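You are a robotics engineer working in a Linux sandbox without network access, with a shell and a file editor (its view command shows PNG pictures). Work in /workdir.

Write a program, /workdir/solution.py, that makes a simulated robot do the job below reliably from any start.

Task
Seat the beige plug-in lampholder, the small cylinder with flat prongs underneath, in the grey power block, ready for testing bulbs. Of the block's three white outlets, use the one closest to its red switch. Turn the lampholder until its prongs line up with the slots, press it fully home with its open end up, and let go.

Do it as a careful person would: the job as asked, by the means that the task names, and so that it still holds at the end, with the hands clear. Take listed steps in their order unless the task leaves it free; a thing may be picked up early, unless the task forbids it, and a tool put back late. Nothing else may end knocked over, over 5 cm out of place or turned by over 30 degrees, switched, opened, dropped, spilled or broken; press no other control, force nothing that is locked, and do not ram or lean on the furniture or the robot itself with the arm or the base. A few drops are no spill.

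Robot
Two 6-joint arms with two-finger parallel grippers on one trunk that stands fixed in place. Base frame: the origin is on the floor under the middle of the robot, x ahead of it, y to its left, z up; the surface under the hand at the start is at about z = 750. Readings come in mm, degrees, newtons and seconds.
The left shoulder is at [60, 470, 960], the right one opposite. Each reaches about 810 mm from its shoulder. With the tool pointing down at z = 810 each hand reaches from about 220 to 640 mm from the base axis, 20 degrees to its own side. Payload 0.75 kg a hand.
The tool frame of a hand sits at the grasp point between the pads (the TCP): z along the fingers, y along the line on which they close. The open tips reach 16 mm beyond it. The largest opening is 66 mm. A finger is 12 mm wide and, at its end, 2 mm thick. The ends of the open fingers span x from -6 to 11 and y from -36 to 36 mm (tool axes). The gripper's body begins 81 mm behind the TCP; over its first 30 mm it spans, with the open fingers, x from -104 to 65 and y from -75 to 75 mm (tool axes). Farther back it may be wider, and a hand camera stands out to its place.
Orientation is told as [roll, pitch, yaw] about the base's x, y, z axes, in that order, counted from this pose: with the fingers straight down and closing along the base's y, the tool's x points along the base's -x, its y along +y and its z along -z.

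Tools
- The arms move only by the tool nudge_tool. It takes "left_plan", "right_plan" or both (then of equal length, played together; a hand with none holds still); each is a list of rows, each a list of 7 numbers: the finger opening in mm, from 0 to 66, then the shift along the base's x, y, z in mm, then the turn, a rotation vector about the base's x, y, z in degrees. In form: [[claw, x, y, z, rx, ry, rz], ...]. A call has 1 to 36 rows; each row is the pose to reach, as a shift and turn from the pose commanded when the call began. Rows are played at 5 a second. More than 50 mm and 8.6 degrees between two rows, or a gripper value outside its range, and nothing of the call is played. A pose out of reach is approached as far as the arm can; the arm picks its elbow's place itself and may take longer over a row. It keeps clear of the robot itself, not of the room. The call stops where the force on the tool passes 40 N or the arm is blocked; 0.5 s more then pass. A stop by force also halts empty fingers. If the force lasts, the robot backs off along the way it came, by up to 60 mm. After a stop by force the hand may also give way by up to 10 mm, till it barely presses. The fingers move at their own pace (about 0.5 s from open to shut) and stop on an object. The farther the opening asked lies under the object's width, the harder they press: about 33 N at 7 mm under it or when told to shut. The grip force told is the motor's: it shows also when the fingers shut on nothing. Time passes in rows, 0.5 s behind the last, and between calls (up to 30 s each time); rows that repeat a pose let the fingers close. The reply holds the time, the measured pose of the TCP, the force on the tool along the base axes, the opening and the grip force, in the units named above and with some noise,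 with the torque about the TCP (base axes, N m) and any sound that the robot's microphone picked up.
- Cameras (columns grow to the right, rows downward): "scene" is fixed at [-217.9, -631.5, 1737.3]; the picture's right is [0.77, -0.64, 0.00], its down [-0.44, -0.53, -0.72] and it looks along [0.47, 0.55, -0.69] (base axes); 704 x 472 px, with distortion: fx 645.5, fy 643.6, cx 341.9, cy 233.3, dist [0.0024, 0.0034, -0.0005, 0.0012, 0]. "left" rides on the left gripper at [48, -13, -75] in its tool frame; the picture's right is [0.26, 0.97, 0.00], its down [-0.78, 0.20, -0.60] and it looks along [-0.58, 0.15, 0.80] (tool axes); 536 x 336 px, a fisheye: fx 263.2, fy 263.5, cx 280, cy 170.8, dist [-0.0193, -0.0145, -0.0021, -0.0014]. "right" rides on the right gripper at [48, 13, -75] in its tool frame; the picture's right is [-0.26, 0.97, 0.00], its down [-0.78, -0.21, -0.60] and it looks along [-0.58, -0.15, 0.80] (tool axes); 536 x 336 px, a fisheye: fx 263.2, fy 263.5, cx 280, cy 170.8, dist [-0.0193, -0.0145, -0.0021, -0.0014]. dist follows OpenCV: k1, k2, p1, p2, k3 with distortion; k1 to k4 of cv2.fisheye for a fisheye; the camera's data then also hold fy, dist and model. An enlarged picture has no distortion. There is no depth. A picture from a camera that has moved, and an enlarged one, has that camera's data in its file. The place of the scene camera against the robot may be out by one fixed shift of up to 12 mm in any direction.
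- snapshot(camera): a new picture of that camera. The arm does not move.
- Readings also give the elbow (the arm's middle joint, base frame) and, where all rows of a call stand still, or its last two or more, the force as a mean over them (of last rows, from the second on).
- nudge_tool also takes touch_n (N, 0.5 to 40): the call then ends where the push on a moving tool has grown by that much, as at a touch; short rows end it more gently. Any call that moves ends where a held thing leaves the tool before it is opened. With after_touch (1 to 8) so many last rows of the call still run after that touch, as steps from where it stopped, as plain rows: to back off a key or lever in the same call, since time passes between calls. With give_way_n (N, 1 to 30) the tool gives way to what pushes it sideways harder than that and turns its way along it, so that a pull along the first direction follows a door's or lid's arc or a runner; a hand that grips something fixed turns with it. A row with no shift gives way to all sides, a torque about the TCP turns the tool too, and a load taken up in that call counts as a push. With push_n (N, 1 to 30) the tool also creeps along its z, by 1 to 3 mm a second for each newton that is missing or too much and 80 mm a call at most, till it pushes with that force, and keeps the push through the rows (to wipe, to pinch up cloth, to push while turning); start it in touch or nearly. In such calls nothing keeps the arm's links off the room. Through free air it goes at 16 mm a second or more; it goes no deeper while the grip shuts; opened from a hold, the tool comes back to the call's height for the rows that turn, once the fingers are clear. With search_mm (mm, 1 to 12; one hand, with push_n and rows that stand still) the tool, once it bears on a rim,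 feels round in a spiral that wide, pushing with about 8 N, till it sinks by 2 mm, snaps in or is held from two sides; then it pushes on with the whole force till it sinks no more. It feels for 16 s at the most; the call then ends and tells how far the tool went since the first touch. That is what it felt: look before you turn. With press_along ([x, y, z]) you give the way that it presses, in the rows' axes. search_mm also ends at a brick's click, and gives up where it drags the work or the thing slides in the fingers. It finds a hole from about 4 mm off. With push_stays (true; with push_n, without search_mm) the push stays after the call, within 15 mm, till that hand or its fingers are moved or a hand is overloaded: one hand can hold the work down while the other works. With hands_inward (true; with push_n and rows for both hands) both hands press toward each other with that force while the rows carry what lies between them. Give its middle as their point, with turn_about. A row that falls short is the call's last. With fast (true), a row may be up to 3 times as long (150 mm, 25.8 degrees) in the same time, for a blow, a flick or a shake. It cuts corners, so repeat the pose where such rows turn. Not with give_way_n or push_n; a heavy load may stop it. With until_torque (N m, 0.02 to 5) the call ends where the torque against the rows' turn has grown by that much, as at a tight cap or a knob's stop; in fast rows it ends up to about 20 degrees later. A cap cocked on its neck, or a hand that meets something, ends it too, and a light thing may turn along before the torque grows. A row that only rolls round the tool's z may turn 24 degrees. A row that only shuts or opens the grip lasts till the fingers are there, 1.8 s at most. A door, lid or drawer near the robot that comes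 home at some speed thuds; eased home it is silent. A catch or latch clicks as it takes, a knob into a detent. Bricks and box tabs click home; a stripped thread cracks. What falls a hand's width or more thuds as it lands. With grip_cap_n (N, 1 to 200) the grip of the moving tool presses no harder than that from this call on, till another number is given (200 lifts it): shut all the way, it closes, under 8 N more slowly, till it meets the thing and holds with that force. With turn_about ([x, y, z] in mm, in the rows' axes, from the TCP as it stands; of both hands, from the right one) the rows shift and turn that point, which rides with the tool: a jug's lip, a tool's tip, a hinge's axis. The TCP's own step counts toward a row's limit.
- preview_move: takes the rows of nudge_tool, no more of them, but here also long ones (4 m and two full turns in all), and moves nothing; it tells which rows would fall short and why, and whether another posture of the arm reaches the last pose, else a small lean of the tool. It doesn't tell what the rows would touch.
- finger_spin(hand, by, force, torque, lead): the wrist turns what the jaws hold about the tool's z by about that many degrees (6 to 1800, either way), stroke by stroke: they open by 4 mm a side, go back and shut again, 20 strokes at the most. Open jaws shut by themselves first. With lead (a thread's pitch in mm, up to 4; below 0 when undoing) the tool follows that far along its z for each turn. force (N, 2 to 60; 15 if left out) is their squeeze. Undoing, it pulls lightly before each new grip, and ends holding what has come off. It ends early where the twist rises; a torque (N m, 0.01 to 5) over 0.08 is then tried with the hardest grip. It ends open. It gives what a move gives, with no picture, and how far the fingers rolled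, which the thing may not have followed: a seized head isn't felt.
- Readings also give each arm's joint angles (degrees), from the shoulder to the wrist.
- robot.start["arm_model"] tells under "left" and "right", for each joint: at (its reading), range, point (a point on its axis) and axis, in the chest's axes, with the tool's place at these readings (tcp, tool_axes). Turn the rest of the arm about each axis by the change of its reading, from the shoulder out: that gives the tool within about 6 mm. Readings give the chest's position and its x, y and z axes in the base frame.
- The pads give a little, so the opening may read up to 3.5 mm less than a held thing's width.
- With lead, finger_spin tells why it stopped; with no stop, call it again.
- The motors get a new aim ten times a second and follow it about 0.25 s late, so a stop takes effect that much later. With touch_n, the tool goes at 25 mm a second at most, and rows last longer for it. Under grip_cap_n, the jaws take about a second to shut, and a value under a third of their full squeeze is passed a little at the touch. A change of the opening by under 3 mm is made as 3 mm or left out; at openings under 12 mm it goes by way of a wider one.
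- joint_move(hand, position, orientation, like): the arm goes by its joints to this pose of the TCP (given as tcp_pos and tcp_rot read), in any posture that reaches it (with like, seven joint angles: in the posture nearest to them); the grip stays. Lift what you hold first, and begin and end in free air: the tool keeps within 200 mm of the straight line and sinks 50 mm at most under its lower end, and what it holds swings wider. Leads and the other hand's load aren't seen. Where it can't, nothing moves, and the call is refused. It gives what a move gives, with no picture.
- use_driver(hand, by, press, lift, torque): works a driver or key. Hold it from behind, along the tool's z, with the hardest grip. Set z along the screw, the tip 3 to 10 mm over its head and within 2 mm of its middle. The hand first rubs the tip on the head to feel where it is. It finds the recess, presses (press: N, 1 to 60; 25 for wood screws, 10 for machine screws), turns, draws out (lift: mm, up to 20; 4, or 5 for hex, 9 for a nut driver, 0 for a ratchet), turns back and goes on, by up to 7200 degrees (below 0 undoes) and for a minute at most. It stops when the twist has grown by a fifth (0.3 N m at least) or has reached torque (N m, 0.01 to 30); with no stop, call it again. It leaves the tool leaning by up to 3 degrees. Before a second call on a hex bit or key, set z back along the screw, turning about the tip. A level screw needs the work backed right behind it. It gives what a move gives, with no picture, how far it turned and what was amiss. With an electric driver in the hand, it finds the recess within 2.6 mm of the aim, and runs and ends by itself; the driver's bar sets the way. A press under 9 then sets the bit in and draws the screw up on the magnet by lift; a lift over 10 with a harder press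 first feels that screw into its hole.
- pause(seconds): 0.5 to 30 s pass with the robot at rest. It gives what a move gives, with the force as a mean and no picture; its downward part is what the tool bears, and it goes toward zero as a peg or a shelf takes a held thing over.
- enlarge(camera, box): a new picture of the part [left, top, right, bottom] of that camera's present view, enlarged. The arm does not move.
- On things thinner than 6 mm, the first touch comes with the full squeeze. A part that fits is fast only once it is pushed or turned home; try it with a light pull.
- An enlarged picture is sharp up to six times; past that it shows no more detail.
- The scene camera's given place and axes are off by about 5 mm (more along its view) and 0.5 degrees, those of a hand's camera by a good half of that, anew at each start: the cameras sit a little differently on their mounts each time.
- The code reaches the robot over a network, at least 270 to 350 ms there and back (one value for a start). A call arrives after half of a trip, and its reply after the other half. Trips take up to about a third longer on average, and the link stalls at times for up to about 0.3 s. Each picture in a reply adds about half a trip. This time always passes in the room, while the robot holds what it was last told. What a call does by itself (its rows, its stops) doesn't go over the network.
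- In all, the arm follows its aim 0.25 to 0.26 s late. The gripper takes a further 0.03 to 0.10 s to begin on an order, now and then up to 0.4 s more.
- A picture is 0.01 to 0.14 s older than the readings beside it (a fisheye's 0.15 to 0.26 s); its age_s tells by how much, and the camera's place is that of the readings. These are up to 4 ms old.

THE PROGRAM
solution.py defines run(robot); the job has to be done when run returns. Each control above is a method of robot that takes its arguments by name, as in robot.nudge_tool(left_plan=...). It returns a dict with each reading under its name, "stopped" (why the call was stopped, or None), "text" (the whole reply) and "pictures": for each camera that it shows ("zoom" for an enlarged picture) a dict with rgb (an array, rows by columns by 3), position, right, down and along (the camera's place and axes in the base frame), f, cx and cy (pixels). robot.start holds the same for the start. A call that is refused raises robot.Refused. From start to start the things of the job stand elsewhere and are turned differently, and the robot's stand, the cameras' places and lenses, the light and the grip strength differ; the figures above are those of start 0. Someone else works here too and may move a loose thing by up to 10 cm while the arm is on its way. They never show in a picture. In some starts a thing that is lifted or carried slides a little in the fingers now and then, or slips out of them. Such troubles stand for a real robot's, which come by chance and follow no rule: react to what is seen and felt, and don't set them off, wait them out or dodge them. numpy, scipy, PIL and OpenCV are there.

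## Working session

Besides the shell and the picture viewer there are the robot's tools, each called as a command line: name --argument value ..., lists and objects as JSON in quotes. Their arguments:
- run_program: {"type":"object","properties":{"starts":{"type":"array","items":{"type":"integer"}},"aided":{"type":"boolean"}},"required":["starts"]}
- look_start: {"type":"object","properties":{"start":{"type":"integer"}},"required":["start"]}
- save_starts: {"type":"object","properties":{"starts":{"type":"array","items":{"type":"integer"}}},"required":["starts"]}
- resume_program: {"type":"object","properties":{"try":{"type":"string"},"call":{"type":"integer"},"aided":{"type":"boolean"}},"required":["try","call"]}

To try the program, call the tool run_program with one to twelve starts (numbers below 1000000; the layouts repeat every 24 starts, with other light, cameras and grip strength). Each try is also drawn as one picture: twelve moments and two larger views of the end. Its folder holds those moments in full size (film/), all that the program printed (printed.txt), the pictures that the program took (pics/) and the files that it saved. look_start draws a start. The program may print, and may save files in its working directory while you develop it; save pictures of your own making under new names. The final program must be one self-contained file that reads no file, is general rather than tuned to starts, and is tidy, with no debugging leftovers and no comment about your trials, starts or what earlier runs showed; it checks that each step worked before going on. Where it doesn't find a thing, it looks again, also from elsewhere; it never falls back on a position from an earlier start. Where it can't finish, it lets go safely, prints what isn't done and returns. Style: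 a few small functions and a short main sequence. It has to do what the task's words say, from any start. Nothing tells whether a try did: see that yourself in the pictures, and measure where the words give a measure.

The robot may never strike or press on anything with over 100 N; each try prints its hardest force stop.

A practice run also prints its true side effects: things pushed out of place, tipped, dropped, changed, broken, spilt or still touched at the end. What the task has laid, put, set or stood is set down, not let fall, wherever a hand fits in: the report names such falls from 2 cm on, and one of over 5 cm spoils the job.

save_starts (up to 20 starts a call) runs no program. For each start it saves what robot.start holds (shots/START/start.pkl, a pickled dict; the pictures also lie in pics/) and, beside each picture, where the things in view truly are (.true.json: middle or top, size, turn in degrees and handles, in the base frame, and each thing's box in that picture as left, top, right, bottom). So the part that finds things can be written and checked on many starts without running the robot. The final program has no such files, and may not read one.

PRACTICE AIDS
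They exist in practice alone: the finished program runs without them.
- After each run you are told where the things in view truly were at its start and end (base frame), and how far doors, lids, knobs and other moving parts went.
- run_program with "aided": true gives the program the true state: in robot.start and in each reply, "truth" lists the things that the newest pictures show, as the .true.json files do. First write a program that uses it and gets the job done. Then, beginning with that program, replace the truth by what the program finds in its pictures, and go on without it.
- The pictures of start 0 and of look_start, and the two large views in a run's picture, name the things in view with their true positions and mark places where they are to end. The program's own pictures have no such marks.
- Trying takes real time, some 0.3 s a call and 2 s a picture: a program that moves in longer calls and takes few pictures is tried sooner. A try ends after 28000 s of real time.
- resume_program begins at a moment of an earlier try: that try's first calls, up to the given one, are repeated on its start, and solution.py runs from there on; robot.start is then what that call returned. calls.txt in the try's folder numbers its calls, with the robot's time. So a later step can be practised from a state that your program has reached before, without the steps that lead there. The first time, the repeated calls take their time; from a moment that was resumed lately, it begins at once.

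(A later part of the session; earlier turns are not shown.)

```bash
cd /workdir && wc -l src/*.py && cat src/a_geom.py src/b_vision.py src/c_lamp.py
```

```text
   82 src/a_geom.py
  109 src/b_vision.py
   79 src/c_lamp.py
   99 src/d_block.py
  177 src/e_arm.py
   93 src/f_plan.py
  347 src/g_task.py
  986 total
"""Seat the plug-in lampholder in the outlet next to the power block's red switch.

The hand takes the lampholder from the side with leaning fingers, so that its own
camera sees prongs and slots in one picture.  The arm's readings are a few degrees
out, so every fine move is measured in that camera.  Poses are 4 x 4 matrices (mm).
"""
import contextlib
import itertools

import cv2
import numpy as np
from scipy.spatial.transform import Rotation

TABLE_Z = 750.0
# Lampholder: origin in the middle of its underside, z to the open end, prongs apart along y.
RADIUS, HEIGHT, PRONG_LENGTH, PRONG_GAP = 17.5, 40.0, 16.5, 6.35
# Block: origin on the face of the outlet to be used, z up, y away from the switch.
FACE_Z = TABLE_Z + 40.0
OUTLETS_Y = (0.0, 50.0, 100.0)
SWITCH, RESET = np.array([0.0, -97.0, 8.0]), np.array([-10.0, -39.0, 4.0])


# ---------------------------------------------------------------- geometry

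def pose(shift=(0, 0, 0), turn=(0, 0, 0)):
    """The pose with this position and rotation vector (degrees)."""
    T = np.eye(4)
    T[:3, :3] = Rotation.from_rotvec(np.asarray(turn, float), degrees=True).as_matrix()
    T[:3, 3] = shift
    return T


def place(T, points):
    return np.asarray(points, float) @ T[:3, :3].T + T[:3, 3]


def difference(a, b):
    """Shift and rotation vector, in base axes, that lead from pose a to pose b."""
    turn = Rotation.from_matrix(b[:3, :3] @ a[:3, :3].T).as_rotvec(degrees=True)
    return np.r_[b[:3, 3] - a[:3, 3], turn]


def moved(T, step):
    """Pose T after a shift and a turn about its own origin, both in base axes."""
    return pose(T[:3, 3] + step[:3], step[3:]) @ pose(-T[:3, 3]) @ T


DOWN = pose(turn=(0, 180, 0))
inv, norm = np.linalg.inv, np.linalg.norm


def leaning(position, azimuth, lean):
    """Tool pose whose fingers point down and, by lean degrees, toward the azimuth."""
    return pose(position, (0, 0, azimuth)) @ pose(turn=(0, -lean, 0)) @ DOWN


def ring(radius, z=0.0, count=48):
    a = np.linspace(0, 2 * np.pi, count, endpoint=False)
    return np.c_[radius * np.cos(a), radius * np.sin(a), np.full(count, z)]


def corners(low, high):
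    return np.array(list(itertools.product(*zip(low, high))), float)


def rounded_square(half_x, half_y, radius):
    arc = ring(radius, count=16) @ pose(turn=(0, 0, 11.25))[:3, :3].T
    return arc + np.sign(arc) * (half_x - radius, half_y - radius, 0)


def project(pic, points):
    """Pixels of base-frame points in a picture."""
    x, y, z = np.moveaxis((points - np.asarray(pic["position"]))
                          @ np.array([pic["right"], pic["down"], pic["along"]]).T, -1, 0)
    if pic.get("model") == "fisheye":
        r = np.hypot(x, y) + 1e-9
        angle = np.minimum(np.arctan2(r, z), 1.4)
        scale = angle * np.polyval([*pic["dist"][::-1], 1], angle ** 2) / r
    else:
        scale = 1 / np.maximum(z, 1e-3)
    return np.stack([pic["cx"] + pic["f"] * x * scale,
                     pic["cy"] + pic.get("fy", pic["f"]) * y * scale], -1)


# ---------------------------------------------------------------- pictures

BODY = np.vstack([ring(RADIUS - 0.5), ring(RADIUS, 0.5), ring(RADIUS, HEIGHT - 1), ring(RADIUS - 1, HEIGHT)])
PRONGS = [corners((-3.1, y - 0.6, -PRONG_LENGTH), (3.1, y + 0.6, 0)) for y in (-PRONG_GAP, PRONG_GAP)]
MOUTH = ring(14, HEIGHT)
PLATE = rounded_square(18, 18, 6)
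HOLES = [ring(2.5, count=12) + (-11.5, 0, 0)] + [
    rounded_square(3.95, 1.2, 0.1) + (0, y, 0) for y in (-PRONG_GAP, PRONG_GAP)]
YELLOW_BUTTON, BLACK_BUTTON = (corners((x - 4.9, -45.9, -0.7), (x + 4.9, -32.1, 4.8)) for x in (-10, 10))
ROCKER = place(pose((0, -97, 2), (-12, 0, 0)), corners((-9.3, -14.8, -4), (9.3, 14.8, 5.5))).clip((-99, -199, -0.7))


def colour_cast(pic):
    """Gains that make the mostly grey room look grey in this camera."""
    rgb = pic["rgb"].reshape(-1, 3).astype(np.float32)
    rgb = rgb[(rgb.min(1) > 20) & (rgb.max(1) < 245)]
    return np.median(rgb[:, 1:2] / rgb, 0)


def balanced(pic, cast, blur):
    rgb = pic["rgb"].astype(np.float32)
    rgb = np.where(rgb.min(2, keepdims=True) > 245, rgb, rgb * cast)
    return cv2.GaussianBlur(rgb, (0, 0), blur)


def tints(rgb):
    """Redness and yellowness of each pixel, whatever its brightness."""
    log = np.log(rgb + 8)
    return log[..., 0] - log[..., 1], log[..., 1] - log[..., 2]


def ramp(value, low, high):
    return np.clip((value - low) / (high - low), 0, 1)


def beige(rgb):
    """How beige each pixel is.  Glare next to beige counts too; the yellows of brass and plastic do not."""
    red, yellow = tints(rgb)
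    tint = ramp(yellow, 0.04, 0.10) * ramp(yellow, 0.6, 0.4) * ramp(red - yellow, 0.15, 0.05)
    return np.maximum(tint, ramp(rgb.max(2), 230, 245) * ramp(cv2.blur(tint, (41, 41)), 0.1, 0.25))


def sample(image, pixels):
    """Values at these pixels; NaN outside the picture."""
    return cv2.remap(image, pixels.astype(np.float32), None, cv2.INTER_LINEAR,
                     borderMode=cv2.BORDER_CONSTANT, borderValue=(np.nan,) * 3)


def hull(pic, T, points):
    """The points of a convex shape at pose T that form its outline in the picture."""
    pixels = project(pic, place(T, points)).astype(np.float32)
    return points[cv2.convexHull(pixels, clockwise=True, returnPoints=False)[:, 0]]


def cover(pic, T, *shapes, grow=0):
    """Mask of the pixels that convex shapes at pose T cover."""
    mask = np.zeros(pic["rgb"].shape[:2], np.uint8)
    for points in shapes:
        pixels = project(pic, place(T, hull(pic, T, points))).clip(-1e4, 1e4)
        cv2.fillConvexPoly(mask, np.round(pixels * 8).astype(np.int32), 1, shift=3)
    return cv2.dilate(mask, None, iterations=grow) > 0


def along(polygon, spacing=1.0):
    """Evenly spaced points on a closed polygon, and its direction at each."""
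    closed = np.vstack([polygon, polygon[:1]])
    length = np.r_[0, np.cumsum(norm(np.diff(closed, axis=0), axis=1))]
    marks = np.arange(spacing / 2, length[-1], spacing)
    points, ahead = (np.stack([np.interp(marks + d, length, c) for c in closed.T], 1) for d in (0, 0.05))
    return points, ahead - points


def fit_edges(pic, image, outline, start, reaches, leeway):
    """Move a pose until its outline lies on edges: of colour, or where a grey image falls outward.

    outline(T) gives points and directions in the thing's own frame, reaches how far (pixels)
    edges are sought in each round, leeway how far (mm, degrees) the pose may be from start.
    Returns the pose and how many outline points lie on an edge, of how many in view.
    """
    T, stiffness = start, np.diag(1 / np.square(np.asarray(leeway, float)))
    for reach in reaches:
        points, directions = outline(T)
        pixels = project(pic, place(T, points))
        tangent = project(pic, place(T, points + directions)) - pixels
        normal = tangent[:, ::-1] * (-1, 1) / (norm(tangent, axis=1, keepdims=True) + 1e-9)
        offsets = np.linspace(-reach, reach, 41)
        profile = sample(image, pixels[:, None] + normal[:, None] * offsets[:, None])
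        fall = np.nan_to_num(profile[:, :-4] - profile[:, 4:])
        if image.ndim == 3:
            fall, profile = norm(fall, axis=2), profile[..., 0]
        best = (fall * (1 - 0.5 * (offsets[2:-2] / reach) ** 2)).argmax(1)
        visible = np.isfinite(profile[:, 16:25]).all(1)
        if visible.sum() < 20:
            return start, 0, 0
        strength = fall[np.arange(len(best)), best] * visible
        trust = ramp(strength / (np.percentile(strength[visible], 75) + 1e-6), 0.1, 0.3)
        gap = offsets[2:-2][best]
        slopes = np.stack([((project(pic, place(moved(T, step), points)) - pixels) * normal).sum(1) * 10
                           for step in 0.1 * np.eye(6)], 1)
        step, spread = np.zeros(6), reach / 2
        for _ in range(5):
            weight = trust / (1 + ((gap - slopes @ step) / spread) ** 2) ** 2 / reach ** 2
            step = np.linalg.solve(slopes.T * weight @ slopes + stiffness,
                                   slopes.T * weight @ gap + stiffness @ difference(T, start))
            spread = max(0.7 * spread, 1.0)
        T = moved(T, step)
    return T, int((trust * (abs(gap - slopes @ step) < 1.5)).sum()), int(visible.sum())


# ---------------------------------------------------------------- seeing the lampholder

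MIDDLE = (0, 0, HEIGHT / 2)
TIPS = pose((0, 0, -PRONG_LENGTH))
END_FOR_END = pose((0, 0, HEIGHT), (180, 0, 0))


def edge_colours(rgb):
    """Brightness and tints, scaled so that an edge in any of them counts alike."""
    red, yellow = tints(rgb)
    return np.dstack([np.log(rgb[..., 1] + 8), 2 * red, 4 * np.minimum(yellow, 0.25)])


def fit_body(pic, rgb, start, leeway, rough):
    """Fit the body's outline; returns its pose and how well (0 to 1) edges and colour suit it."""
    def outline(T):
        return along(hull(pic, T, BODY))
    colour = beige(rgb)
    size = pic["f"] * RADIUS / norm(place(start, MIDDLE) - pic["position"])
    if rough:
        reaches = size * np.array([0.7, 0.6, 0.5, 0.35, 0.25, 0.15])
        start = fit_edges(pic, cv2.blur(colour, (7, 7)), outline, start, reaches, leeway)[0]
    T, found, visible = fit_edges(pic, edge_colours(rgb), outline, start, (10, 7, 5, 4, 4), leeway)
    inside = cover(pic, T, BODY)
    return T, found / (visible + 20) * colour[inside].sum() / (inside.sum() + 1)


def fit_prongs(pic, rgb, T):
    """Turn the pose about its axis to where the prongs cover brass; returns it and that area (mm²)."""
    red, yellow = tints(rgb)
    on_body = cover(pic, T, BODY)
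    brass = np.where(on_body, ramp(red + yellow, 0.4, 0.8), ramp(red + yellow, 0.05, 0.45)) - 0.5
    if place(inv(T), pic["position"])[2] > 0:
        brass[on_body] = 0
    turns = np.arange(0, 180, 2)
    scores = np.array([brass[cover(pic, T @ pose(turn=(0, 0, a)), *PRONGS)].sum() for a in turns])
    scores = sum(np.roll(scores, k) for k in (-1, 0, 1)) / 3
    pixel = norm(T[:3, 3] - pic["position"]) / pic["f"]
    return T @ pose(turn=(0, 0, turns[scores.argmax()])), 2 * scores.max() * pixel ** 2


def fit_whole(pic, rgb, start):
    """Refine a pose on the outlines of body and prongs together."""
    def outline(T):
        parts = [along(hull(pic, T, BODY))]
        if place(inv(T), pic["position"])[2] > HEIGHT + 5:
            parts.append(along(MOUTH, 1.5))
        for prong, other in (PRONGS, PRONGS[::-1]):
            points, directions = along(hull(pic, T, prong), 0.3)
            free = sample(cover(pic, T, BODY, other, grow=3).astype(np.float32), project(pic, place(T, points))[None])[0] == 0
            parts.append((points[free], directions[free]))
        return map(np.vstack, zip(*parts))
    return fit_edges(pic, edge_colours(rgb), outline, start, (5, 4, 3, 3), (3, 3, 3, 4, 4, 4))[0]


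def ray(pic, pixel):
    """Unit vector through a pixel of an enlarged picture."""
    d = ((pixel[0] - pic["cx"]) * np.asarray(pic["right"]) + (pixel[1] - pic["cy"]) * np.asarray(pic["down"])
         + pic["f"] * np.asarray(pic["along"]))
    return d / norm(d)


def see_resting(pic, cast, near, reach):
    """Pose of the lampholder standing or lying within reach (mm) of a point, and how well body and prongs fit."""
    rgb = balanced(pic, cast, 1.2)
    distance = norm(near - pic["position"])
    possible = cover(pic, pose(near), np.vstack([ring(reach, -35), ring(reach, 35)]))
    blob = cv2.GaussianBlur(beige(rgb) * possible, (0, 0), 0.5 * pic["f"] * RADIUS / distance,
                            borderType=cv2.BORDER_CONSTANT)
    centre = pic["position"] + distance * ray(pic, cv2.minMaxLoc(blob)[3])
    turns = [(0, 0, 0)] + [90 * d for d in ring(1, count=12)[:6]]
    fits = [fit_body(pic, rgb, pose(centre, t) @ pose(np.negative(MIDDLE)), (60, 60, 60, 3, 3, 20), True)
            for t in turns]
    T, quality = max(((T, quality * (abs(T[2, 3] - near[2]) < 90)) for T, quality in fits), key=lambda fit: fit[1])
    ends = [T] if T[2, 2] > 0.7 else [T, T @ END_FOR_END]
    T, prongs = max((fit_prongs(pic, rgb, end) for end in ends), key=lambda fit: fit[1])
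    return T, quality, prongs
```

```bash
cd /workdir && cat src/d_block.py src/e_arm.py
```

```text
# ---------------------------------------------------------------- seeing the block

def grid(half, step, middle=(0, 0)):
    """Points of a level square; columns run along x, rows along y."""
    marks = np.arange(-half, half + 1, step, dtype=np.float32)
    x, y = np.meshgrid(marks + middle[0], marks + middle[1])
    return np.dstack([x, y, 0 * x])


def contrast(brightness):
    """How much brighter each place is than its surroundings; 0 where it is unknown (NaN)."""
    known = np.isfinite(brightness).astype(np.float32)
    values = np.nan_to_num(brightness)
    around = cv2.blur(values, (13, 13)) / (cv2.blur(known, (13, 13)) + 1e-6)
    return np.clip((values - around) / 0.2, -1, 1) * known


def block_pattern():
    """The block's top from above, 2 mm a pixel: white outlets, red switch, yellow button."""
    x, y, _ = np.moveaxis(grid(126, 2)[:, 50:-50], 2, 0)
    plates = sum((abs(x) < 18) & (abs(y - middle) < 18) for middle in OUTLETS_Y).astype(np.float32)
    red = (abs(x - SWITCH[0]) < 10) & (abs(y - SWITCH[1]) < 15)
    yellow = (abs(x - RESET[0]) < 8) & (abs(y - RESET[1]) < 8)
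    return np.dstack([contrast(plates), 3 * red, 8 * yellow]).astype(np.float32)


def block_marks(rgb):
    red, yellow = tints(rgb)
    return np.dstack([ramp(red - yellow, 0.2, 0.5), ramp(yellow - red, 0.15, 0.4)])


def match_block(pic, rgb, frames, reach):
    """A few distinct block poses, within reach (mm) of these frames, that suit its pattern best."""
    brightness, marks, pattern = np.log(rgb[..., 1] + 8), block_marks(rgb), block_pattern()
    points = grid(reach + 126, 2)[:, 50:-50]
    matches = []
    for frame in frames:
        face, above = (project(pic, place(frame, points + (0, 0, z))) for z in (0, 5))
        view = np.dstack([contrast(sample(brightness, face)), np.nan_to_num(sample(marks, above))])
        _, score, _, spot = cv2.minMaxLoc(cv2.matchTemplate(view, pattern, cv2.TM_CCORR))
        matches.append((score, frame @ pose((2 * spot[0] - reach, 2 * spot[1] - reach, 0))))
    distinct = []
    for _, T in sorted(matches, key=lambda match: -match[0]):
        if all(norm(project(pic, T[:3, 3]) - project(pic, other[:3, 3])) > 6 for other in distinct):
            distinct.append(T)
    return distinct[:5]


def fit_block(pic, rgb, start, leeway, reaches_mm):
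    """Fit the edges of outlets, buttons and switch; returns the pose and the length of edge (mm) found."""
    def outline(T, flat=(PLATE,)):
        polygons = [polygon + (0, y, 0) for y in OUTLETS_Y for polygon in flat]
        polygons += [hull(pic, T, ROCKER), hull(pic, T, YELLOW_BUTTON), hull(pic, T, BLACK_BUTTON)[::-1]]
        return map(np.vstack, zip(*map(along, polygons)))

    def details(T):
        return outline(T, [PLATE] + [hole[::-1] for hole in HOLES])
    image = np.log(rgb[..., 0] + 8) + 0.5 * block_marks(rgb).sum(2)
    scale = pic["f"] / norm(start[:3, 3] - pic["position"])
    T = fit_edges(pic, image, outline, start, scale * np.array(reaches_mm), leeway)[0]
    return fit_edges(pic, image, details, T, (5, 4, 3, 3), leeway)[:2]


def agreement(pic, rgb, T):
    """How many spots along the outlets' rims are brighter inside than outside at this pose, and how many are not."""
    rim, brightness = along(PLATE, 2)[0], np.log(rgb[..., 0] + 8)
    inner, outer = (sample(brightness, project(pic, place(T, [rim * scale + (0, y, 0) for y in OUTLETS_Y])))
                    for scale in (0.92, 1.06))
    return (inner - outer > 0.08).sum(), (inner - outer <= 0.08).sum()


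def see_block(pic, rgb, frames, reach):
    """The block's pose, or None.  The red switch, or the yellow button before it, must show in its place."""
    marks, best = block_marks(rgb), (120, None)
    for start in match_block(pic, rgb, frames, reach):
        T, _ = fit_block(pic, rgb, start, (30, 30, 30, 4, 4, 6), (8, 6, 4, 3, 2))
        shown = sum(np.nan_to_num(sample(marks, project(pic, place(T, grid(5, 1) + spot))))[..., k].mean() > 0.4
                    for k, spot in enumerate((SWITCH, RESET)))
        good, bad = agreement(pic, rgb, T)
        score = good - bad / 2 + 40 * shown
        if shown and score > best[0]:
            best = score, T
    return best[1]


def refit_block(pic, rgb, block):
    """The block's pose in a close picture, sought from many starts around its last one; None if it does not show."""
    def score(fit):
        good, bad = agreement(pic, rgb, fit[0])
        return good - bad + 0.3 * fit[1] - 2.5 * norm(difference(block, fit[0])[3:])
    best, cube = block, np.array(list(itertools.product((0, -1, 1), repeat=3)))
    for shift, turn in ((8, 0), (0, 4), (4, 0)):
        starts = [moved(best, step) for step in np.c_[shift * cube, turn * cube]]
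        best, _ = max((fit_block(pic, rgb, T, (8, 8, 8, 3, 3, 3), (6, 4, 3, 2, 1)) for T in starts), key=score)
    best, _ = fit_block(pic, rgb, best, (5, 5, 5, 2, 2, 2), (1, 1))
    good, bad = agreement(pic, rgb, best)
    return best if good > max(2 * bad, 20) else None


# ---------------------------------------------------------------- arms

OPEN, AJAR, SHUT = 66.0, 49.0, 0.0
# How far (degrees) each joint's aim has to lead it, turning backward and forward.
LEADS = np.array([(-0.2, -2.4, 0, -0.75, -0.25, -0.3, -0.3), (0.2, -0.2, 0, 0.15, 0.3, 0.2, 0.3)])
STIFFNESS = np.array([43, 265, np.inf, 227, 45, 37, 20])    # of the joints, N m per radian


class Setback(Exception):
    """A step did not work out and has to be begun anew."""


class Arm:
    """One arm with its gripper and camera.  It keeps track of the pose last commanded,
    and of the lampholder's pose in the hand (held)."""

    def __init__(self, robot, name):
        self.robot, self.name, self.side = robot, name, 1 if name == "left" else -1
        model = robot.start["arm_model"][name]
        _, shoulder, _, elbow, _, wrist, _ = np.array(model["point"])
        self.shoulder = shoulder + robot.start["chest position"]
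        self.links = norm(elbow - shoulder), norm(wrist - elbow), norm(model["tcp"] - wrist)
        self.bend = np.degrees(np.arccos((elbow - shoulder)[2] / self.links[0])) - model["at"][1]
        self.sign = np.sign(model["axis"][0][2])
        self.limits = np.array(model["range"], float)
        self.read(robot.start)
        self.command, self.claw, self.held, self.leads = self.pose, OPEN, None, LEADS.copy()
        first = robot.start["pictures"][name]
        self.cast = colour_cast(first)
        self.lens = {key: first[key] for key in ("f", "fy", "cx", "cy", "dist", "model")}
        self.mount = inv(self.pose) @ camera_pose(first)
        self.picture_size = np.array(first["rgb"].shape[1::-1])

    def read(self, reply):
        turn = Rotation.from_euler("xyz", reply[self.name + "_tcp_rot"], degrees=True)
        self.pose = pose(reply[self.name + "_tcp_pos"], turn.as_rotvec(degrees=True)) @ DOWN
        self.joints = np.array(reply[self.name + "_joint angles"])
        self.width, self.heard = reply[self.name + "_width"], str(reply.get("heard"))

    def tool_pose(self, q):
        upper, fore, hand = self.links
        return (pose(self.shoulder, (0, 0, self.sign * q[0])) @ pose(turn=(0, q[1] + self.bend, 0))
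                @ pose((0, 0, upper), (0, q[3] - self.bend - 90, 0)) @ pose((fore, 0, 0), (self.sign * q[4], 0, 0))
                @ pose(turn=(0, q[5], 0)) @ pose((hand, 0, 0), (self.sign * q[6], 0, 0)) @ pose(turn=(0, 90, 0)))

    def postures(self, T):
        """Both sets of joint angles for a tool pose, each with its margin (degrees) to trouble."""
        upper, fore, hand = self.links
        wrist = T[:3, 3] - hand * T[:3, 2] - self.shoulder
        span = min(norm(wrist), upper + fore - 0.1)
        swing = np.degrees(np.arctan2(wrist[1], wrist[0]))
        rise = np.arcsin(wrist[2] / norm(wrist)) + np.arccos((upper ** 2 + span ** 2 - fore ** 2) / (2 * upper * span))
        lift = 90 - np.degrees(rise) - self.bend
        elbow = 180 - np.degrees(np.arccos((upper ** 2 + fore ** 2 - span ** 2) / (2 * upper * fore))) + self.bend
        forearm = pose(turn=(0, 0, swing)) @ pose(turn=(0, lift + elbow - 90, 0))
        m = (forearm.T @ T @ pose(turn=(0, -90, 0)))[:3, :3]
        result = []
        for flip in (1, -1):
            roll, pitch, spin = np.degrees([np.arctan2(flip * m[1, 0], -flip * m[2, 0]), flip * np.arccos(m[0, 0]),
                                            np.arctan2(flip * m[0, 1], flip * m[0, 2])])
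            q = np.array([self.sign * swing, lift, 0, elbow, self.sign * roll, pitch, self.sign * spin])
            room = np.delete(np.minimum(q - self.limits[:, 0], self.limits[:, 1] - q), 2).min()
            result.append((q, min(room - 4, abs(pitch) - 8, (upper + fore - norm(wrist)) / 2 - 4)))
        return result

    def margin(self, *poses):
        """Margin of the better wrist posture along these tool poses."""
        return np.min([[margin for _, margin in self.postures(T)] for T in poses], 0).max()

    def posture(self, goal, *later):
        """Joint angles for a pose: near the present ones, and fit for the later poses too."""
        margins = np.min([[margin for _, margin in self.postures(T)] for T in (goal, *later)], 0)
        costs = [(abs(q - self.joints).max() + 60 * (q[5] * self.joints[5] < 0) - 20 * min(margin, 15), q)
                 for (q, _), margin in zip(self.postures(goal), margins)]
        return min(costs, key=lambda cost: cost[0])[1]

    def joint_move(self, q):
        goal = self.tool_pose(q)
        angles = Rotation.from_matrix((goal @ DOWN)[:3, :3]).as_euler("xyz", degrees=True)
        self.follow(goal, self.robot.joint_move(hand=self.name, position=goal[:3, 3].tolist(),
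                                                orientation=angles.tolist(), like=q.tolist()))

    def travel(self, goal, *later):
        """Swing to a pose by the joints; in stages, where the hand would dip or the whole swing is refused."""
        end = self.posture(goal, *later)
        floor = min(self.pose[2, 3], goal[2, 3])
        if min(self.tool_pose(q)[2, 3] for q in np.linspace(self.joints, end, 12)) > floor - 20:
            with contextlib.suppress(self.robot.Refused):
                return self.joint_move(end)
        for q in np.linspace(self.joints, end, int(abs(end - self.joints).max() / 40) + 2)[1:-1]:
            q[5] = np.copysign(max(abs(q[5]), 15), q[5])    # a straight wrist is no place to stop
            while self.tool_pose(q)[2, 3] < floor + 10:
                q[1] -= 1
            self.joint_move(q)
        self.joint_move(end)

    def follow(self, command, reply, may_stop=False):
        """Take in the reply to a move; returns whether it was stopped."""
        self.read(reply)
        relaxed = self.tool_pose(self.angles(self.pose) + self.leads.mean(0))
        self.command = relaxed if reply["stopped"] else command
        if reply["stopped"] and not may_stop:
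            raise Setback(reply["stopped"])
        return bool(reply["stopped"])

    def play(self, poses, may_stop=False, **options):
        """Command these tool poses, one a row."""
        rows = [[self.claw, *difference(self.command, T).tolist()] for T in poses]
        return self.follow(poses[-1], self.robot.nudge_tool(**{self.name + "_plan": rows}, **options), may_stop)

    def nudge(self, step=np.zeros(6), row_mm=15, rest=1, **options):
        """Shift and turn the commanded pose along a straight line."""
        count = int(np.clip(np.ceil(max(norm(step[:3]) / row_mm, norm(step[3:]) / 5)), 1, 36 - rest))
        return self.play([moved(self.command, step * min(k / count, 1)) for k in range(1, count + rest + 1)], **options)

    def grip(self, claw, held=None):
        self.claw, self.held = claw, held
        self.nudge(rest=3)

    def angles(self, T):
        return min((q for q, _ in self.postures(T)), key=lambda q: norm(q - self.joints))

    def reach(self, goal, tolerance=3.0, tries=3):
        """Move to a pose, leading each joint by what its friction and sag take away."""
        for _ in range(tries):
            error = difference(self.pose, goal)
            if max(norm(error[:3]), norm(error[3:])) < tolerance:
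                break
            before, wanted = self.angles(self.pose), self.angles(goal)
            ways = (wanted > before).astype(int), np.arange(7)
            lead = np.where(abs(wanted - before) > 0.12, self.leads[ways], self.angles(self.command) - before)
            self.nudge(difference(self.command, self.tool_pose(wanted + lead)))
            after = self.angles(self.pose)
            short = np.clip(wanted + lead - after - self.leads[ways], -0.6, 0.6)
            self.leads[ways] += 0.4 * short * (abs(wanted - before) > 0.12)

    def deflection(self, q, point, force):
        """How far (degrees) the soft joints give way when a point in the tool's frame exerts a force."""
        levers = [place(self.tool_pose(q + dq), point) - place(self.tool_pose(q), point) for dq in np.eye(7)]
        return np.degrees(np.degrees(levers) @ force / 1000 / STIFFNESS)

    def glide(self, stops, may_stop=False):
        """Pass through stops (tool pose, force that the grip exerts, rows to get there) in one call."""
        before, aim = self.angles(self.pose), self.angles(self.command)
        lead, poses = self.leads.mean(0), []
        for goal, force, rows in stops:
            wanted = self.angles(goal)
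            lead = np.where(abs(wanted - before) > 0.05, self.leads[(wanted > before).astype(int), np.arange(7)], lead)
            lead[1] = self.leads[1, 1]      # the shoulder always bears down
            following = wanted + lead + self.deflection(wanted, place(self.held, GRIP), force)
            poses += [self.tool_pose(q) for q in np.linspace(aim, following, rows + 1)[1:]]
            before, aim = wanted, following
        self.play(poses + poses[-1:], may_stop)

    def view(self):
        """The camera's present place and lens, for working out where things will show."""
        T = self.pose @ self.mount
        return dict(self.lens, right=T[:3, 0], down=T[:3, 1], along=T[:3, 2], position=T[:3, 3])

    def snapshot(self):
        return self.robot.snapshot(camera=self.name)["pictures"][self.name]

    def enlarge(self, point, half_mm):
        """An enlarged picture of what lies within half_mm of a point."""
        view = self.view()
        half = int(np.clip(view["f"] * half_mm / norm(point - view["position"]), 45, self.picture_size.min() // 2))
        middle = np.clip(project(view, point), half, self.picture_size - half).astype(int)
        box = np.r_[middle - half, middle + half].tolist()
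        return self.robot.enlarge(camera=self.name, box=box)["pictures"]["zoom"]


def camera_pose(pic):
    T = pose(pic["position"])
    T[:3, :3] = np.transpose([pic["right"], pic["down"], pic["along"]])
    return T
```

```bash
cd /workdir && cat src/f_plan.py src/g_task.py
```

```text
# ---------------------------------------------------------------- choosing the grasp

GRIP = np.array([0, 0, 28.0])
APPROACH = ((7, 0, -101), (12, 0, -53), (7, 0, -22), (0, 0, 0))     # from the grasp, in tool axes
FINGERTIPS = corners((-6, -AJAR / 2 - 3, 16), (11, AJAR / 2 + 3, 16))
GRIPPER = np.vstack([corners((-25, -50, -55), (36, 50, -50)), corners((-30, -70, -111), (30, 70, -75)),
                     corners((65, -22, -92), (65, 22, -72)), corners((-104, -24, -120), (-104, 24, -81)),
                     corners((-40, -40, -200), (40, 40, -200))])
STAND = np.array([(-500, -1000, 0), (185, 1000, TABLE_Z + 85)])
BLOCK = np.array([[(-31, -200, -40), (31, 135, 0)], [(-18, -190, 0), (18, -30, 12)]])


def raised(T, height):
    return pose((0, 0, height)) @ T


def box_distance(points, box):
    outside = np.maximum(box[0] - points, points - box[1])
    return (norm(np.maximum(outside, 0), axis=1) + np.minimum(outside.max(1), 0)).min()


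def clearance(tool, block):
    """Room (mm) that the gripper has to spare toward table, block and the robot's stand."""
    body, tips = place(tool, GRIPPER), place(tool, FINGERTIPS)
    return min(body[:, 2].min() - TABLE_Z - 12, 4 * (tips[:, 2].min() - TABLE_Z + 2),
               box_distance(np.vstack([body, tips]), STAND) - 8,
               *(box_distance(place(inv(block), body), box) for box in BLOCK),
               *(box_distance(place(inv(block), tips), box) + 8 for box in BLOCK))


def ease(arm, poses, block):
    """How comfortably an arm passes these tool poses; under 0 it can't."""
    room = min(clearance(T, block) for T in poses)
    return min(room, arm.margin(*poses)) if room > 0 else room


def way_in(seat, held):
    """Tool poses from a close look at the outlet down to the seated lampholder."""
    tool = seat @ inv(held)
    ahead = tool[:3, 2] * (1, 1, 0) / norm(tool[:2, 2])
    shifts = (-20 * ahead + (0, 0, 33), (0, 0, 22), (0, 0, 0))
    return [pose(shift) @ tool for shift in shifts]


def seating(arm, held, block):
    """The ease of plugging in what is held so, and which way round (a turn about the axis)."""
    return max(((ease(arm, way_in(block @ turn, held), block), turn)
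                for turn in (pose(), pose(turn=(0, 0, 180)))), key=lambda option: option[0])


def way_to_grasp(azimuth, lean):
    """Tool poses, in the lampholder's frame, that lead to a grasp; one square to its axis is made with the tips."""
    grasp = pose(turn=(0, 0, azimuth)) @ leaning(GRIP - (4 if lean < 90 else 10, 0, 0), 0, lean)
    return [grasp @ pose(shift) for shift in APPROACH]


def merit(arm, lamp, way, block, prongs_seen=True):
    """Under 0 for a grasp that can't be had, over 100 for one that also suits plugging in."""
    take = ease(arm, [lamp @ T for T in way], block)
    seat = seating(arm, inv(way[-1]), block)[0] if prongs_seen and take > 0 else take
    return 100 + min(take, seat, 20) + 0.05 * (take + seat) if take > 0 and seat > 2 else min(take, 20)


def choose_grasp(arms, lamp, block, prongs_seen):
    """An arm and its way to the best grasp."""
    options = []
    for end, azimuth, lean in itertools.product((pose(), END_FOR_END), range(0, 360, 5), (53, 47, 60, 70, 90)):
        way = [end @ T for T in way_to_grasp(azimuth, lean)]
        if (lamp @ way[-1])[2, 2] < -0.3 and clearance(lamp @ way[-1], block) > 0:
            scores = [(merit(arm, lamp, way, block, prongs_seen), arm) for arm in arms]
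            # Leaning fingers suit plugging in; upright ones can turn a lying lampholder farthest.
            options += [(score - 0.4 * abs(lean - (53 if score > 100 else 90)), arm, way)
                        for score, arm in scores if score > 0]
    if not options:
        raise Setback("no arm can reach the lampholder")
    return max(options, key=lambda option: option[0])[1:]


def resting_place(arms, arm, block):
    """The tool pose that lays what is held before the block, so that a good grasp comes from above."""
    def worth(lamp):
        tool = lamp @ inv(arm.held)
        lay = ease(arm, [raised(tool, 60), tool], block)
        if lay <= 0:
            return lay
        way = way_to_grasp(np.degrees(np.arctan2(-lamp[2, 1], -lamp[2, 0])), 53)
        return min(lay, 8) + max(0, *(merit(other, lamp, way, block) for other in arms))
    spot = block[0, 3] - 115, 0, TABLE_Z + RADIUS
    options = [pose(spot, (0, 0, azimuth)) @ pose(turn=(0, -90, 0)) @ pose(np.negative(MIDDLE), (0, 0, roll))
               for azimuth in range(0, 360, 20) for roll in range(0, 360, 10)]
    return max(options, key=worth) @ inv(arm.held)


# ---------------------------------------------------------------- looking around

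SAFE_Z = TABLE_Z + 165
WORK_AREA = grid(340, 2, (400, 20))[:, 45:-45] + (0, 0, TABLE_Z + 25)
# Which arm looks from where: TCP x and y, azimuth and lean of the fingers.
LOOKOUTS = ((1, 330, -80, 15, -15), (0, 290, 80, 0, -30), (0, 290, 40, -30, -10),
            (1, 290, -40, 45, -10), (1, 330, -120, 0, -30), (0, 330, 160, 0, -30))


def back_off(arm):
    """Bring the hand up into free air; an empty one first draws back along its fingers."""
    if arm.pose[2, 3] < SAFE_Z - 20:
        if arm.held is None:
            arm.nudge(np.r_[-30 * arm.pose[:3, 2] + (0, 0, 25), 0, 0, 0])
            arm.claw = OPEN
        arm.nudge(np.r_[0, 0, max(SAFE_Z - arm.pose[2, 3], 0), 0, 0, 0], row_mm=25)


def park(arm):
    home = leaning((350, 330 * arm.side, 1030), -20 * arm.side, 0)
    if norm(difference(arm.pose, home)) > 25:
        back_off(arm)
        arm.travel(home)


def swing(arms, arm, goal, *later):
    """Bring one hand through free air to above a pose, with the other one out of its way."""
    back_off(arm)
    park(arms[arm is arms[0]])
    arm.travel(raised(goal, max(SAFE_Z - goal[2, 3], 0)), goal, *later)


def lookouts(arms):
    """Yield an arm and its picture from one high viewpoint after another."""
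    for index, x, y, azimuth, lean in LOOKOUTS:
        swing(arms, arms[index], leaning((x, y, 1010), azimuth, lean))
        yield arms[index], arms[index].snapshot()


def level(T, height):
    """A pose as it must truly be if it rests on something level: axis upright or flat."""
    axis = T[:3, 2] * ((0, 0, 1) if T[2, 2] > 0.7 else (1, 1, 0))
    turn = Rotation.align_vectors([axis], [T[:3, 2]])[0].as_rotvec(degrees=True)
    return moved(T, np.r_[0, 0, height - T[2, 3], turn])


def resting(lamp, block):
    """The lampholder's pose as it must truly be on the table or on the block."""
    over_block = box_distance(place(inv(block) @ lamp, [MIDDLE]) * (1, 1, 0), BLOCK[0]) <= 0
    return level(lamp, (FACE_Z if over_block else TABLE_Z) + (PRONG_LENGTH if lamp[2, 2] > 0.7 else RADIUS))


def find_block(arms):
    frames = [pose((480, 0, FACE_Z), (0, 0, turn)) for turn in range(0, 360, 6)]
    for arm, pic in lookouts(arms):
        block = see_block(pic, balanced(pic, arm.cast, 0.8), frames, 200)
        if block is not None:
            return level(block, FACE_Z)
    raise Setback("the power block is nowhere to be seen")


def beige_spots(pic, cast):
    """Places over the table that show a lampholder's worth of beige, the likeliest first."""
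    score = cv2.blur(np.nan_to_num(sample(beige(balanced(pic, cast, 1)), project(pic, WORK_AREA))), (15, 15))
    for _ in range(3):
        _, best, _, (column, row) = cv2.minMaxLoc(score)
        if best > 0.4:
            yield WORK_AREA[row, column]
        cv2.circle(score, (column, row), 30, 0, -1)


def find_lampholder(arms):
    """The lampholder's pose, and whether its prongs showed."""
    for arm, pic in lookouts(arms):
        for spot in beige_spots(pic, arm.cast):
            lamp, quality, prongs = see_resting(arm.enlarge(spot, 55), arm.cast, spot, 55)
            if quality > 0.5:
                return lamp, lamp[2, 2] < 0.7 and prongs > 10
    raise Setback("the lampholder is nowhere to be seen")


# ---------------------------------------------------------------- taking the lampholder

def look_again(arm, lamp, reach):
    """The lampholder as it shows now within reach (mm) of its last pose."""
    middle = place(lamp, MIDDLE)
    seen, quality, _ = see_resting(arm.enlarge(middle, reach), arm.cast, middle, reach)
    if quality < 0.4:
        raise Setback("the lampholder is no longer where it was")
    return seen


def spin_between(a, b):
    """Turn (degrees, within +-90) about the axis of pose a that brings its prongs to those of pose b."""
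    x, y, _ = a[:3, :3].T @ b[:3, 0]
    return (np.degrees(np.arctan2(y, x)) + 90) % 180 - 90


def close_in(arm, lamp, way):
    """Follow a way toward the lampholder, looking at each stop.

    Returns the last sight of it, and that pose without any turn about its axis (None if it has moved)."""
    for tool in way:
        arm.reach(lamp @ tool)
        far = norm(tool[:2, 3]) > 70
        seen = look_again(arm, look_again(arm, lamp, 110) if far else lamp, 50)
        if seen[:3, 2] @ lamp[:3, 2] < 0.85 or not far and norm(seen[:3, 3] - lamp[:3, 3]) > 20:
            return seen, None
        turn = Rotation.align_vectors([seen[:3, 2]], [lamp[:3, 2]])[0].as_rotvec(degrees=True)
        lamp = moved(lamp, np.r_[seen[:3, 3] - lamp[:3, 3], turn])
    return seen, lamp


def see_near(arm, start):
    """A close picture, and in it the pose of the lampholder, which is known to within some mm."""
    pic = arm.enlarge(start[:3, 3], 45)
    rgb = balanced(pic, arm.cast, 1.2)
    lamp, quality = max((fit_body(pic, rgb, start, (8, 8, 8, 10, 10, 10), rough) for rough in (False, True)),
                        key=lambda fit: fit[1])
    if quality < 0.3 or arm.held is not None and arm.width < 25:
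        raise Setback("the lampholder does not show where it should be")
    return pic, lamp


def see_held(arm):
    """Measure anew how the lampholder sits in the hand; returns the picture."""
    pic, lamp = see_near(arm, arm.pose @ arm.held)
    rgb = balanced(pic, arm.cast, 1.2)
    lamp = lamp @ pose(turn=(0, 0, spin_between(lamp, fit_prongs(pic, rgb, lamp)[0])))
    arm.held = inv(arm.pose) @ fit_whole(pic, rgb, lamp)
    return pic


def take(arms, block):
    """Find and lift the lampholder; returns the arm that has it."""
    seen, prongs_seen = find_lampholder(arms)
    for _ in range(5):
        lamp = resting(seen, block)
        arm, way = choose_grasp(arms, lamp, block, prongs_seen)
        swing(arms, arm, *(lamp @ tool for tool in way))
        seen, lamp = close_in(arm, lamp, way[:2])
        if lamp is not None and prongs_seen and abs(spin_between(lamp, seen)) < 15:
            arm.claw = OPEN if lamp[2, 2] > 0.7 else AJAR
            seen, lamp = close_in(arm, lamp, way[2:])
            if lamp is not None:
                arm.reach(lamp @ way[-1], 2)
                arm.grip(SHUT, inv(arm.pose) @ seen)
                arm.nudge(np.r_[0, 0, 70.0, 0, 0, 0])
                see_held(arm)
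                return arm
        prongs_seen = True
    raise Setback("the lampholder keeps eluding the hand")


def lay_down(arms, arm, block):
    """Lay the lampholder on the table, to be taken anew."""
    tool = resting_place(arms, arm, block)
    swing(arms, arm, raised(tool, 45), tool)
    arm.reach(raised(tool, 45))
    if not arm.nudge(np.r_[0, 0, -100.0, 0, 0, 0], row_mm=4, may_stop=True, touch_n=4):
        raise Setback("the table was not felt")
    arm.grip(AJAR)
    back_off(arm)


# ---------------------------------------------------------------- plugging in

def around(arm, pic, lamp):
    """A picture with the lampholder blanked out."""
    rgb = balanced(pic, arm.cast, 0.8)
    rgb[cover(pic, lamp, BODY, *PRONGS, grow=4)] = np.nan
    return rgb


def see_both(arm, block):
    """Measure the hovering lampholder and the block in one close picture; returns the block's pose."""
    pic = see_held(arm)
    block = refit_block(pic, around(arm, pic, arm.pose @ arm.held), block)
    if block is None:
        raise Setback("the outlet does not show under the lampholder")
    return block


def see_plugged(arm, block, lamp):
    """Measure anew where the block is and the lampholder on it; too little shows to tell their turns.

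    Returns both poses and how far (mm) the prongs are in their slots."""
    pic, seen = see_near(arm, lamp)
    block = fit_block(pic, around(arm, pic, seen), block, (4, 4, 4, 0.1, 0.1, 0.1), (4, 3, 2, 1))[0]
    foot, eye = place(inv(block), [seen[:3, 3], pic["position"]])
    sight = foot - eye      # distance along the line of sight is the least certain: take it from the outlet
    gap = foot[2] - sight[2] * (foot[:2] @ sight[:2]) / (sight[:2] @ sight[:2])
    if gap < -3 or norm(foot[:2]) > 15:
        raise Setback("the lampholder is not on its outlet")
    lamp = pose(place(seen, GRIP) - place(lamp, GRIP)) @ lamp
    if arm.held is not None:
        arm.held = inv(arm.pose) @ lamp
    return block, lamp, PRONG_LENGTH - gap


def viewpoints(arm, block):
    """Tool poses near the one for plugging in, those first from which the lampholder hides least of the block."""
    pic, tool = arm.snapshot(), block @ inv(arm.held)
    free = 1 - cover(pic, arm.pose @ arm.held, BODY, *PRONGS, grow=15).astype(np.float32)
    landmarks = np.vstack([PLATE + (0, y, 0) for y in (*OUTLETS_Y, RESET[1], SWITCH[1])])

    def shown(view):
        points = place(arm.pose @ inv(view) @ block, landmarks)
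        return np.nansum(sample(free, project(pic, points)[None]) / norm(points - pic["position"], axis=1))
    views = [pose(shift) @ tool for shift in grid(120, 20).reshape(-1, 3) + (0, 0, 51)]
    return sorted((view for view in views if ease(arm, [view, tool], block) > 0), key=shown, reverse=True)


def carry_to_outlet(arms, arm, block):
    """Make sure of the outlet from the posture for plugging in; returns the block as seen from there."""
    views = viewpoints(arm, block)[:15:5]
    swing(arms, arm, *views[:1], *way_in(block, arm.held))
    for view in views:
        arm.reach(view)
        see_held(arm)
        pic = arm.snapshot()
        tilts = itertools.product(range(-6, 7, 3), range(-6, 7, 3), (-6, 0, 6))
        frames = [pose(pic["position"], tilt) @ pose(np.negative(pic["position"])) @ block for tilt in tilts]
        seen = see_block(pic, around(arm, pic, arm.pose @ arm.held), frames, 50)
        if seen is not None:
            arm.reach(way_in(seen, arm.held)[0])
            return see_both(arm, seen)
    raise Setback("the outlet is not where it was expected")


def tips_at(arm, block, position, tilt=0):
    """The tool pose that puts the prongs' tips at a position over the outlet, tilted along the slots."""
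    return block @ pose(position, (0, tilt, 0)) @ inv(arm.held @ TIPS)


def slide_in(arm, block):
    """Slide the tilted prongs lightly across the slots, where their low corners catch, then along, where they drop in."""
    outward = np.r_[np.sign((block[:3, 3] - arm.shoulder) @ block[:3, :2]), 1]
    tilt = 6 * outward[0]
    for start, touch in ((-2, 0.8), (-3, 1.0), (-2, 1.3), (-1, 1.0), (-3, 1.6), (-2, 0.6)):
        for y, z in ((-8, 11), (-5, 4)):
            arm.reach(tips_at(arm, block, outward * (start, y, z), tilt), 1, 1)
            block = see_both(arm, block)
        stops = (((start, -3, 0), (0, 0, -1), 4), ((start, 3, 0), (0, 0.5, -1), 10),
                 ((3, 0, 0), (0.7, 0.25, -1), 10), ((0, 0, -3), (0, 0, -3.5), 4))
        arm.glide([(tips_at(arm, block, outward * position, tilt), block[:3, :3] @ (outward * force) * touch, rows)
                   for position, force, rows in stops])
        block, _, depth = see_plugged(arm, block, arm.pose @ arm.held)
        if depth > 1.8:
            return block
        arm.reach(raised(arm.pose, 15))
    raise Setback("the prongs do not find the slots")


def push(arm, block, forces):
    """Push with one force after another, steering the lampholder upright, until it is home.

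    Returns the block as last seen and how far the prongs are in."""
    sideways, home = np.zeros(2), False
    for force in forces:
        goal = tips_at(arm, block, (0, 0, (inv(block) @ arm.pose @ arm.held @ TIPS)[2, 3] - 1.5))
        arm.glide([(goal, block[:3, :3] @ np.r_[sideways, -force], 4)], may_stop=True)
        block, lamp, depth = see_plugged(arm, block, arm.pose @ arm.held)
        sideways = np.clip(sideways - 0.8 * place(inv(block) @ lamp, GRIP)[:2] * min(force / 12, 1), -8, 8)
        if home:
            break
        home = "snap" in arm.heard
    return block, depth


def insert(arms, arm, block):
    """Get the prongs well into their slots; returns the block as that arm sees it."""
    block, depth = push(arm, slide_in(arm, carry_to_outlet(arms, arm, block)), (3, 6, 9, 12))
    if depth < 7:
        raise Setback("the prongs do not sink into the slots")
    return block


def let_go(arm):
    """Ease the push, open the fingers a little and draw them back."""
    arm.glide([(arm.pose, np.zeros(3), 6)], may_stop=True)
    arm.grip(AJAR)
    arm.reach(moved(arm.pose, np.r_[-35 * arm.pose[:3, 2] + (0, 0, 12), 0, 0, 0]), tries=1)


def press_home(arm, block):
    """Press the lampholder home, let go and look; take hold again while a gap shows under it."""
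    held = arm.held
    for attempt in range(4):
        block, _ = push(arm, block, (16, 20, 23, 25, 27, 29, 31, 33, 33))
        lamp = arm.pose @ arm.held
        let_go(arm)
        block, lamp, depth = see_plugged(arm, block, lamp)
        if depth > PRONG_LENGTH - 1.5:
            return
        if attempt < 3:
            arm.reach(raised(block, PRONG_LENGTH - depth) @ inv(held), 2)
            arm.grip(SHUT, inv(arm.pose) @ raised(block, PRONG_LENGTH - depth))
    raise Setback("the lampholder does not go fully home")


# ---------------------------------------------------------------- the job

def holder(arms):
    """The arm that still has the lampholder, if any; a hand that has lost it is opened."""
    for arm in arms:
        if arm.held is not None and arm.width < 25:
            arm.grip(OPEN)
    return next((arm for arm in arms if arm.held is not None), None)


def plug_in(robot, arms):
    """Fetch, insert and press; begin anew after each setback, with a fresh grasp if need be."""
    block, misses = None, 0
    for tries_left in reversed(range(12)):
        try:
            arm = holder(arms)
            if arm is None and tries_left > 1:
                block, misses = find_block(arms), 0
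                arm = take(arms, block)
            if arm is None:
                break
            room, turn = seating(arm, arm.held, block)
            arm.held = arm.held @ turn
            if room > 0 and misses < 2 and tries_left > 1:
                misses += 1
                return press_home(arm, insert(arms, arm, block))
            lay_down(arms, arm, block)
        except (Setback, robot.Refused) as trouble:
            print("Setback:", trouble)
    raise Setback("the lampholder is not seated in the outlet")


def run(robot):
    arms = [Arm(robot, "left"), Arm(robot, "right")]
    try:
        plug_in(robot, arms)
        print("The lampholder is plugged in.")
    except Setback as trouble:
        print("Not done:", trouble)
    for arm in arms:
        with contextlib.suppress(Setback, robot.Refused):
            if arm.held is not None:
                let_go(arm)
            back_off(arm)
```

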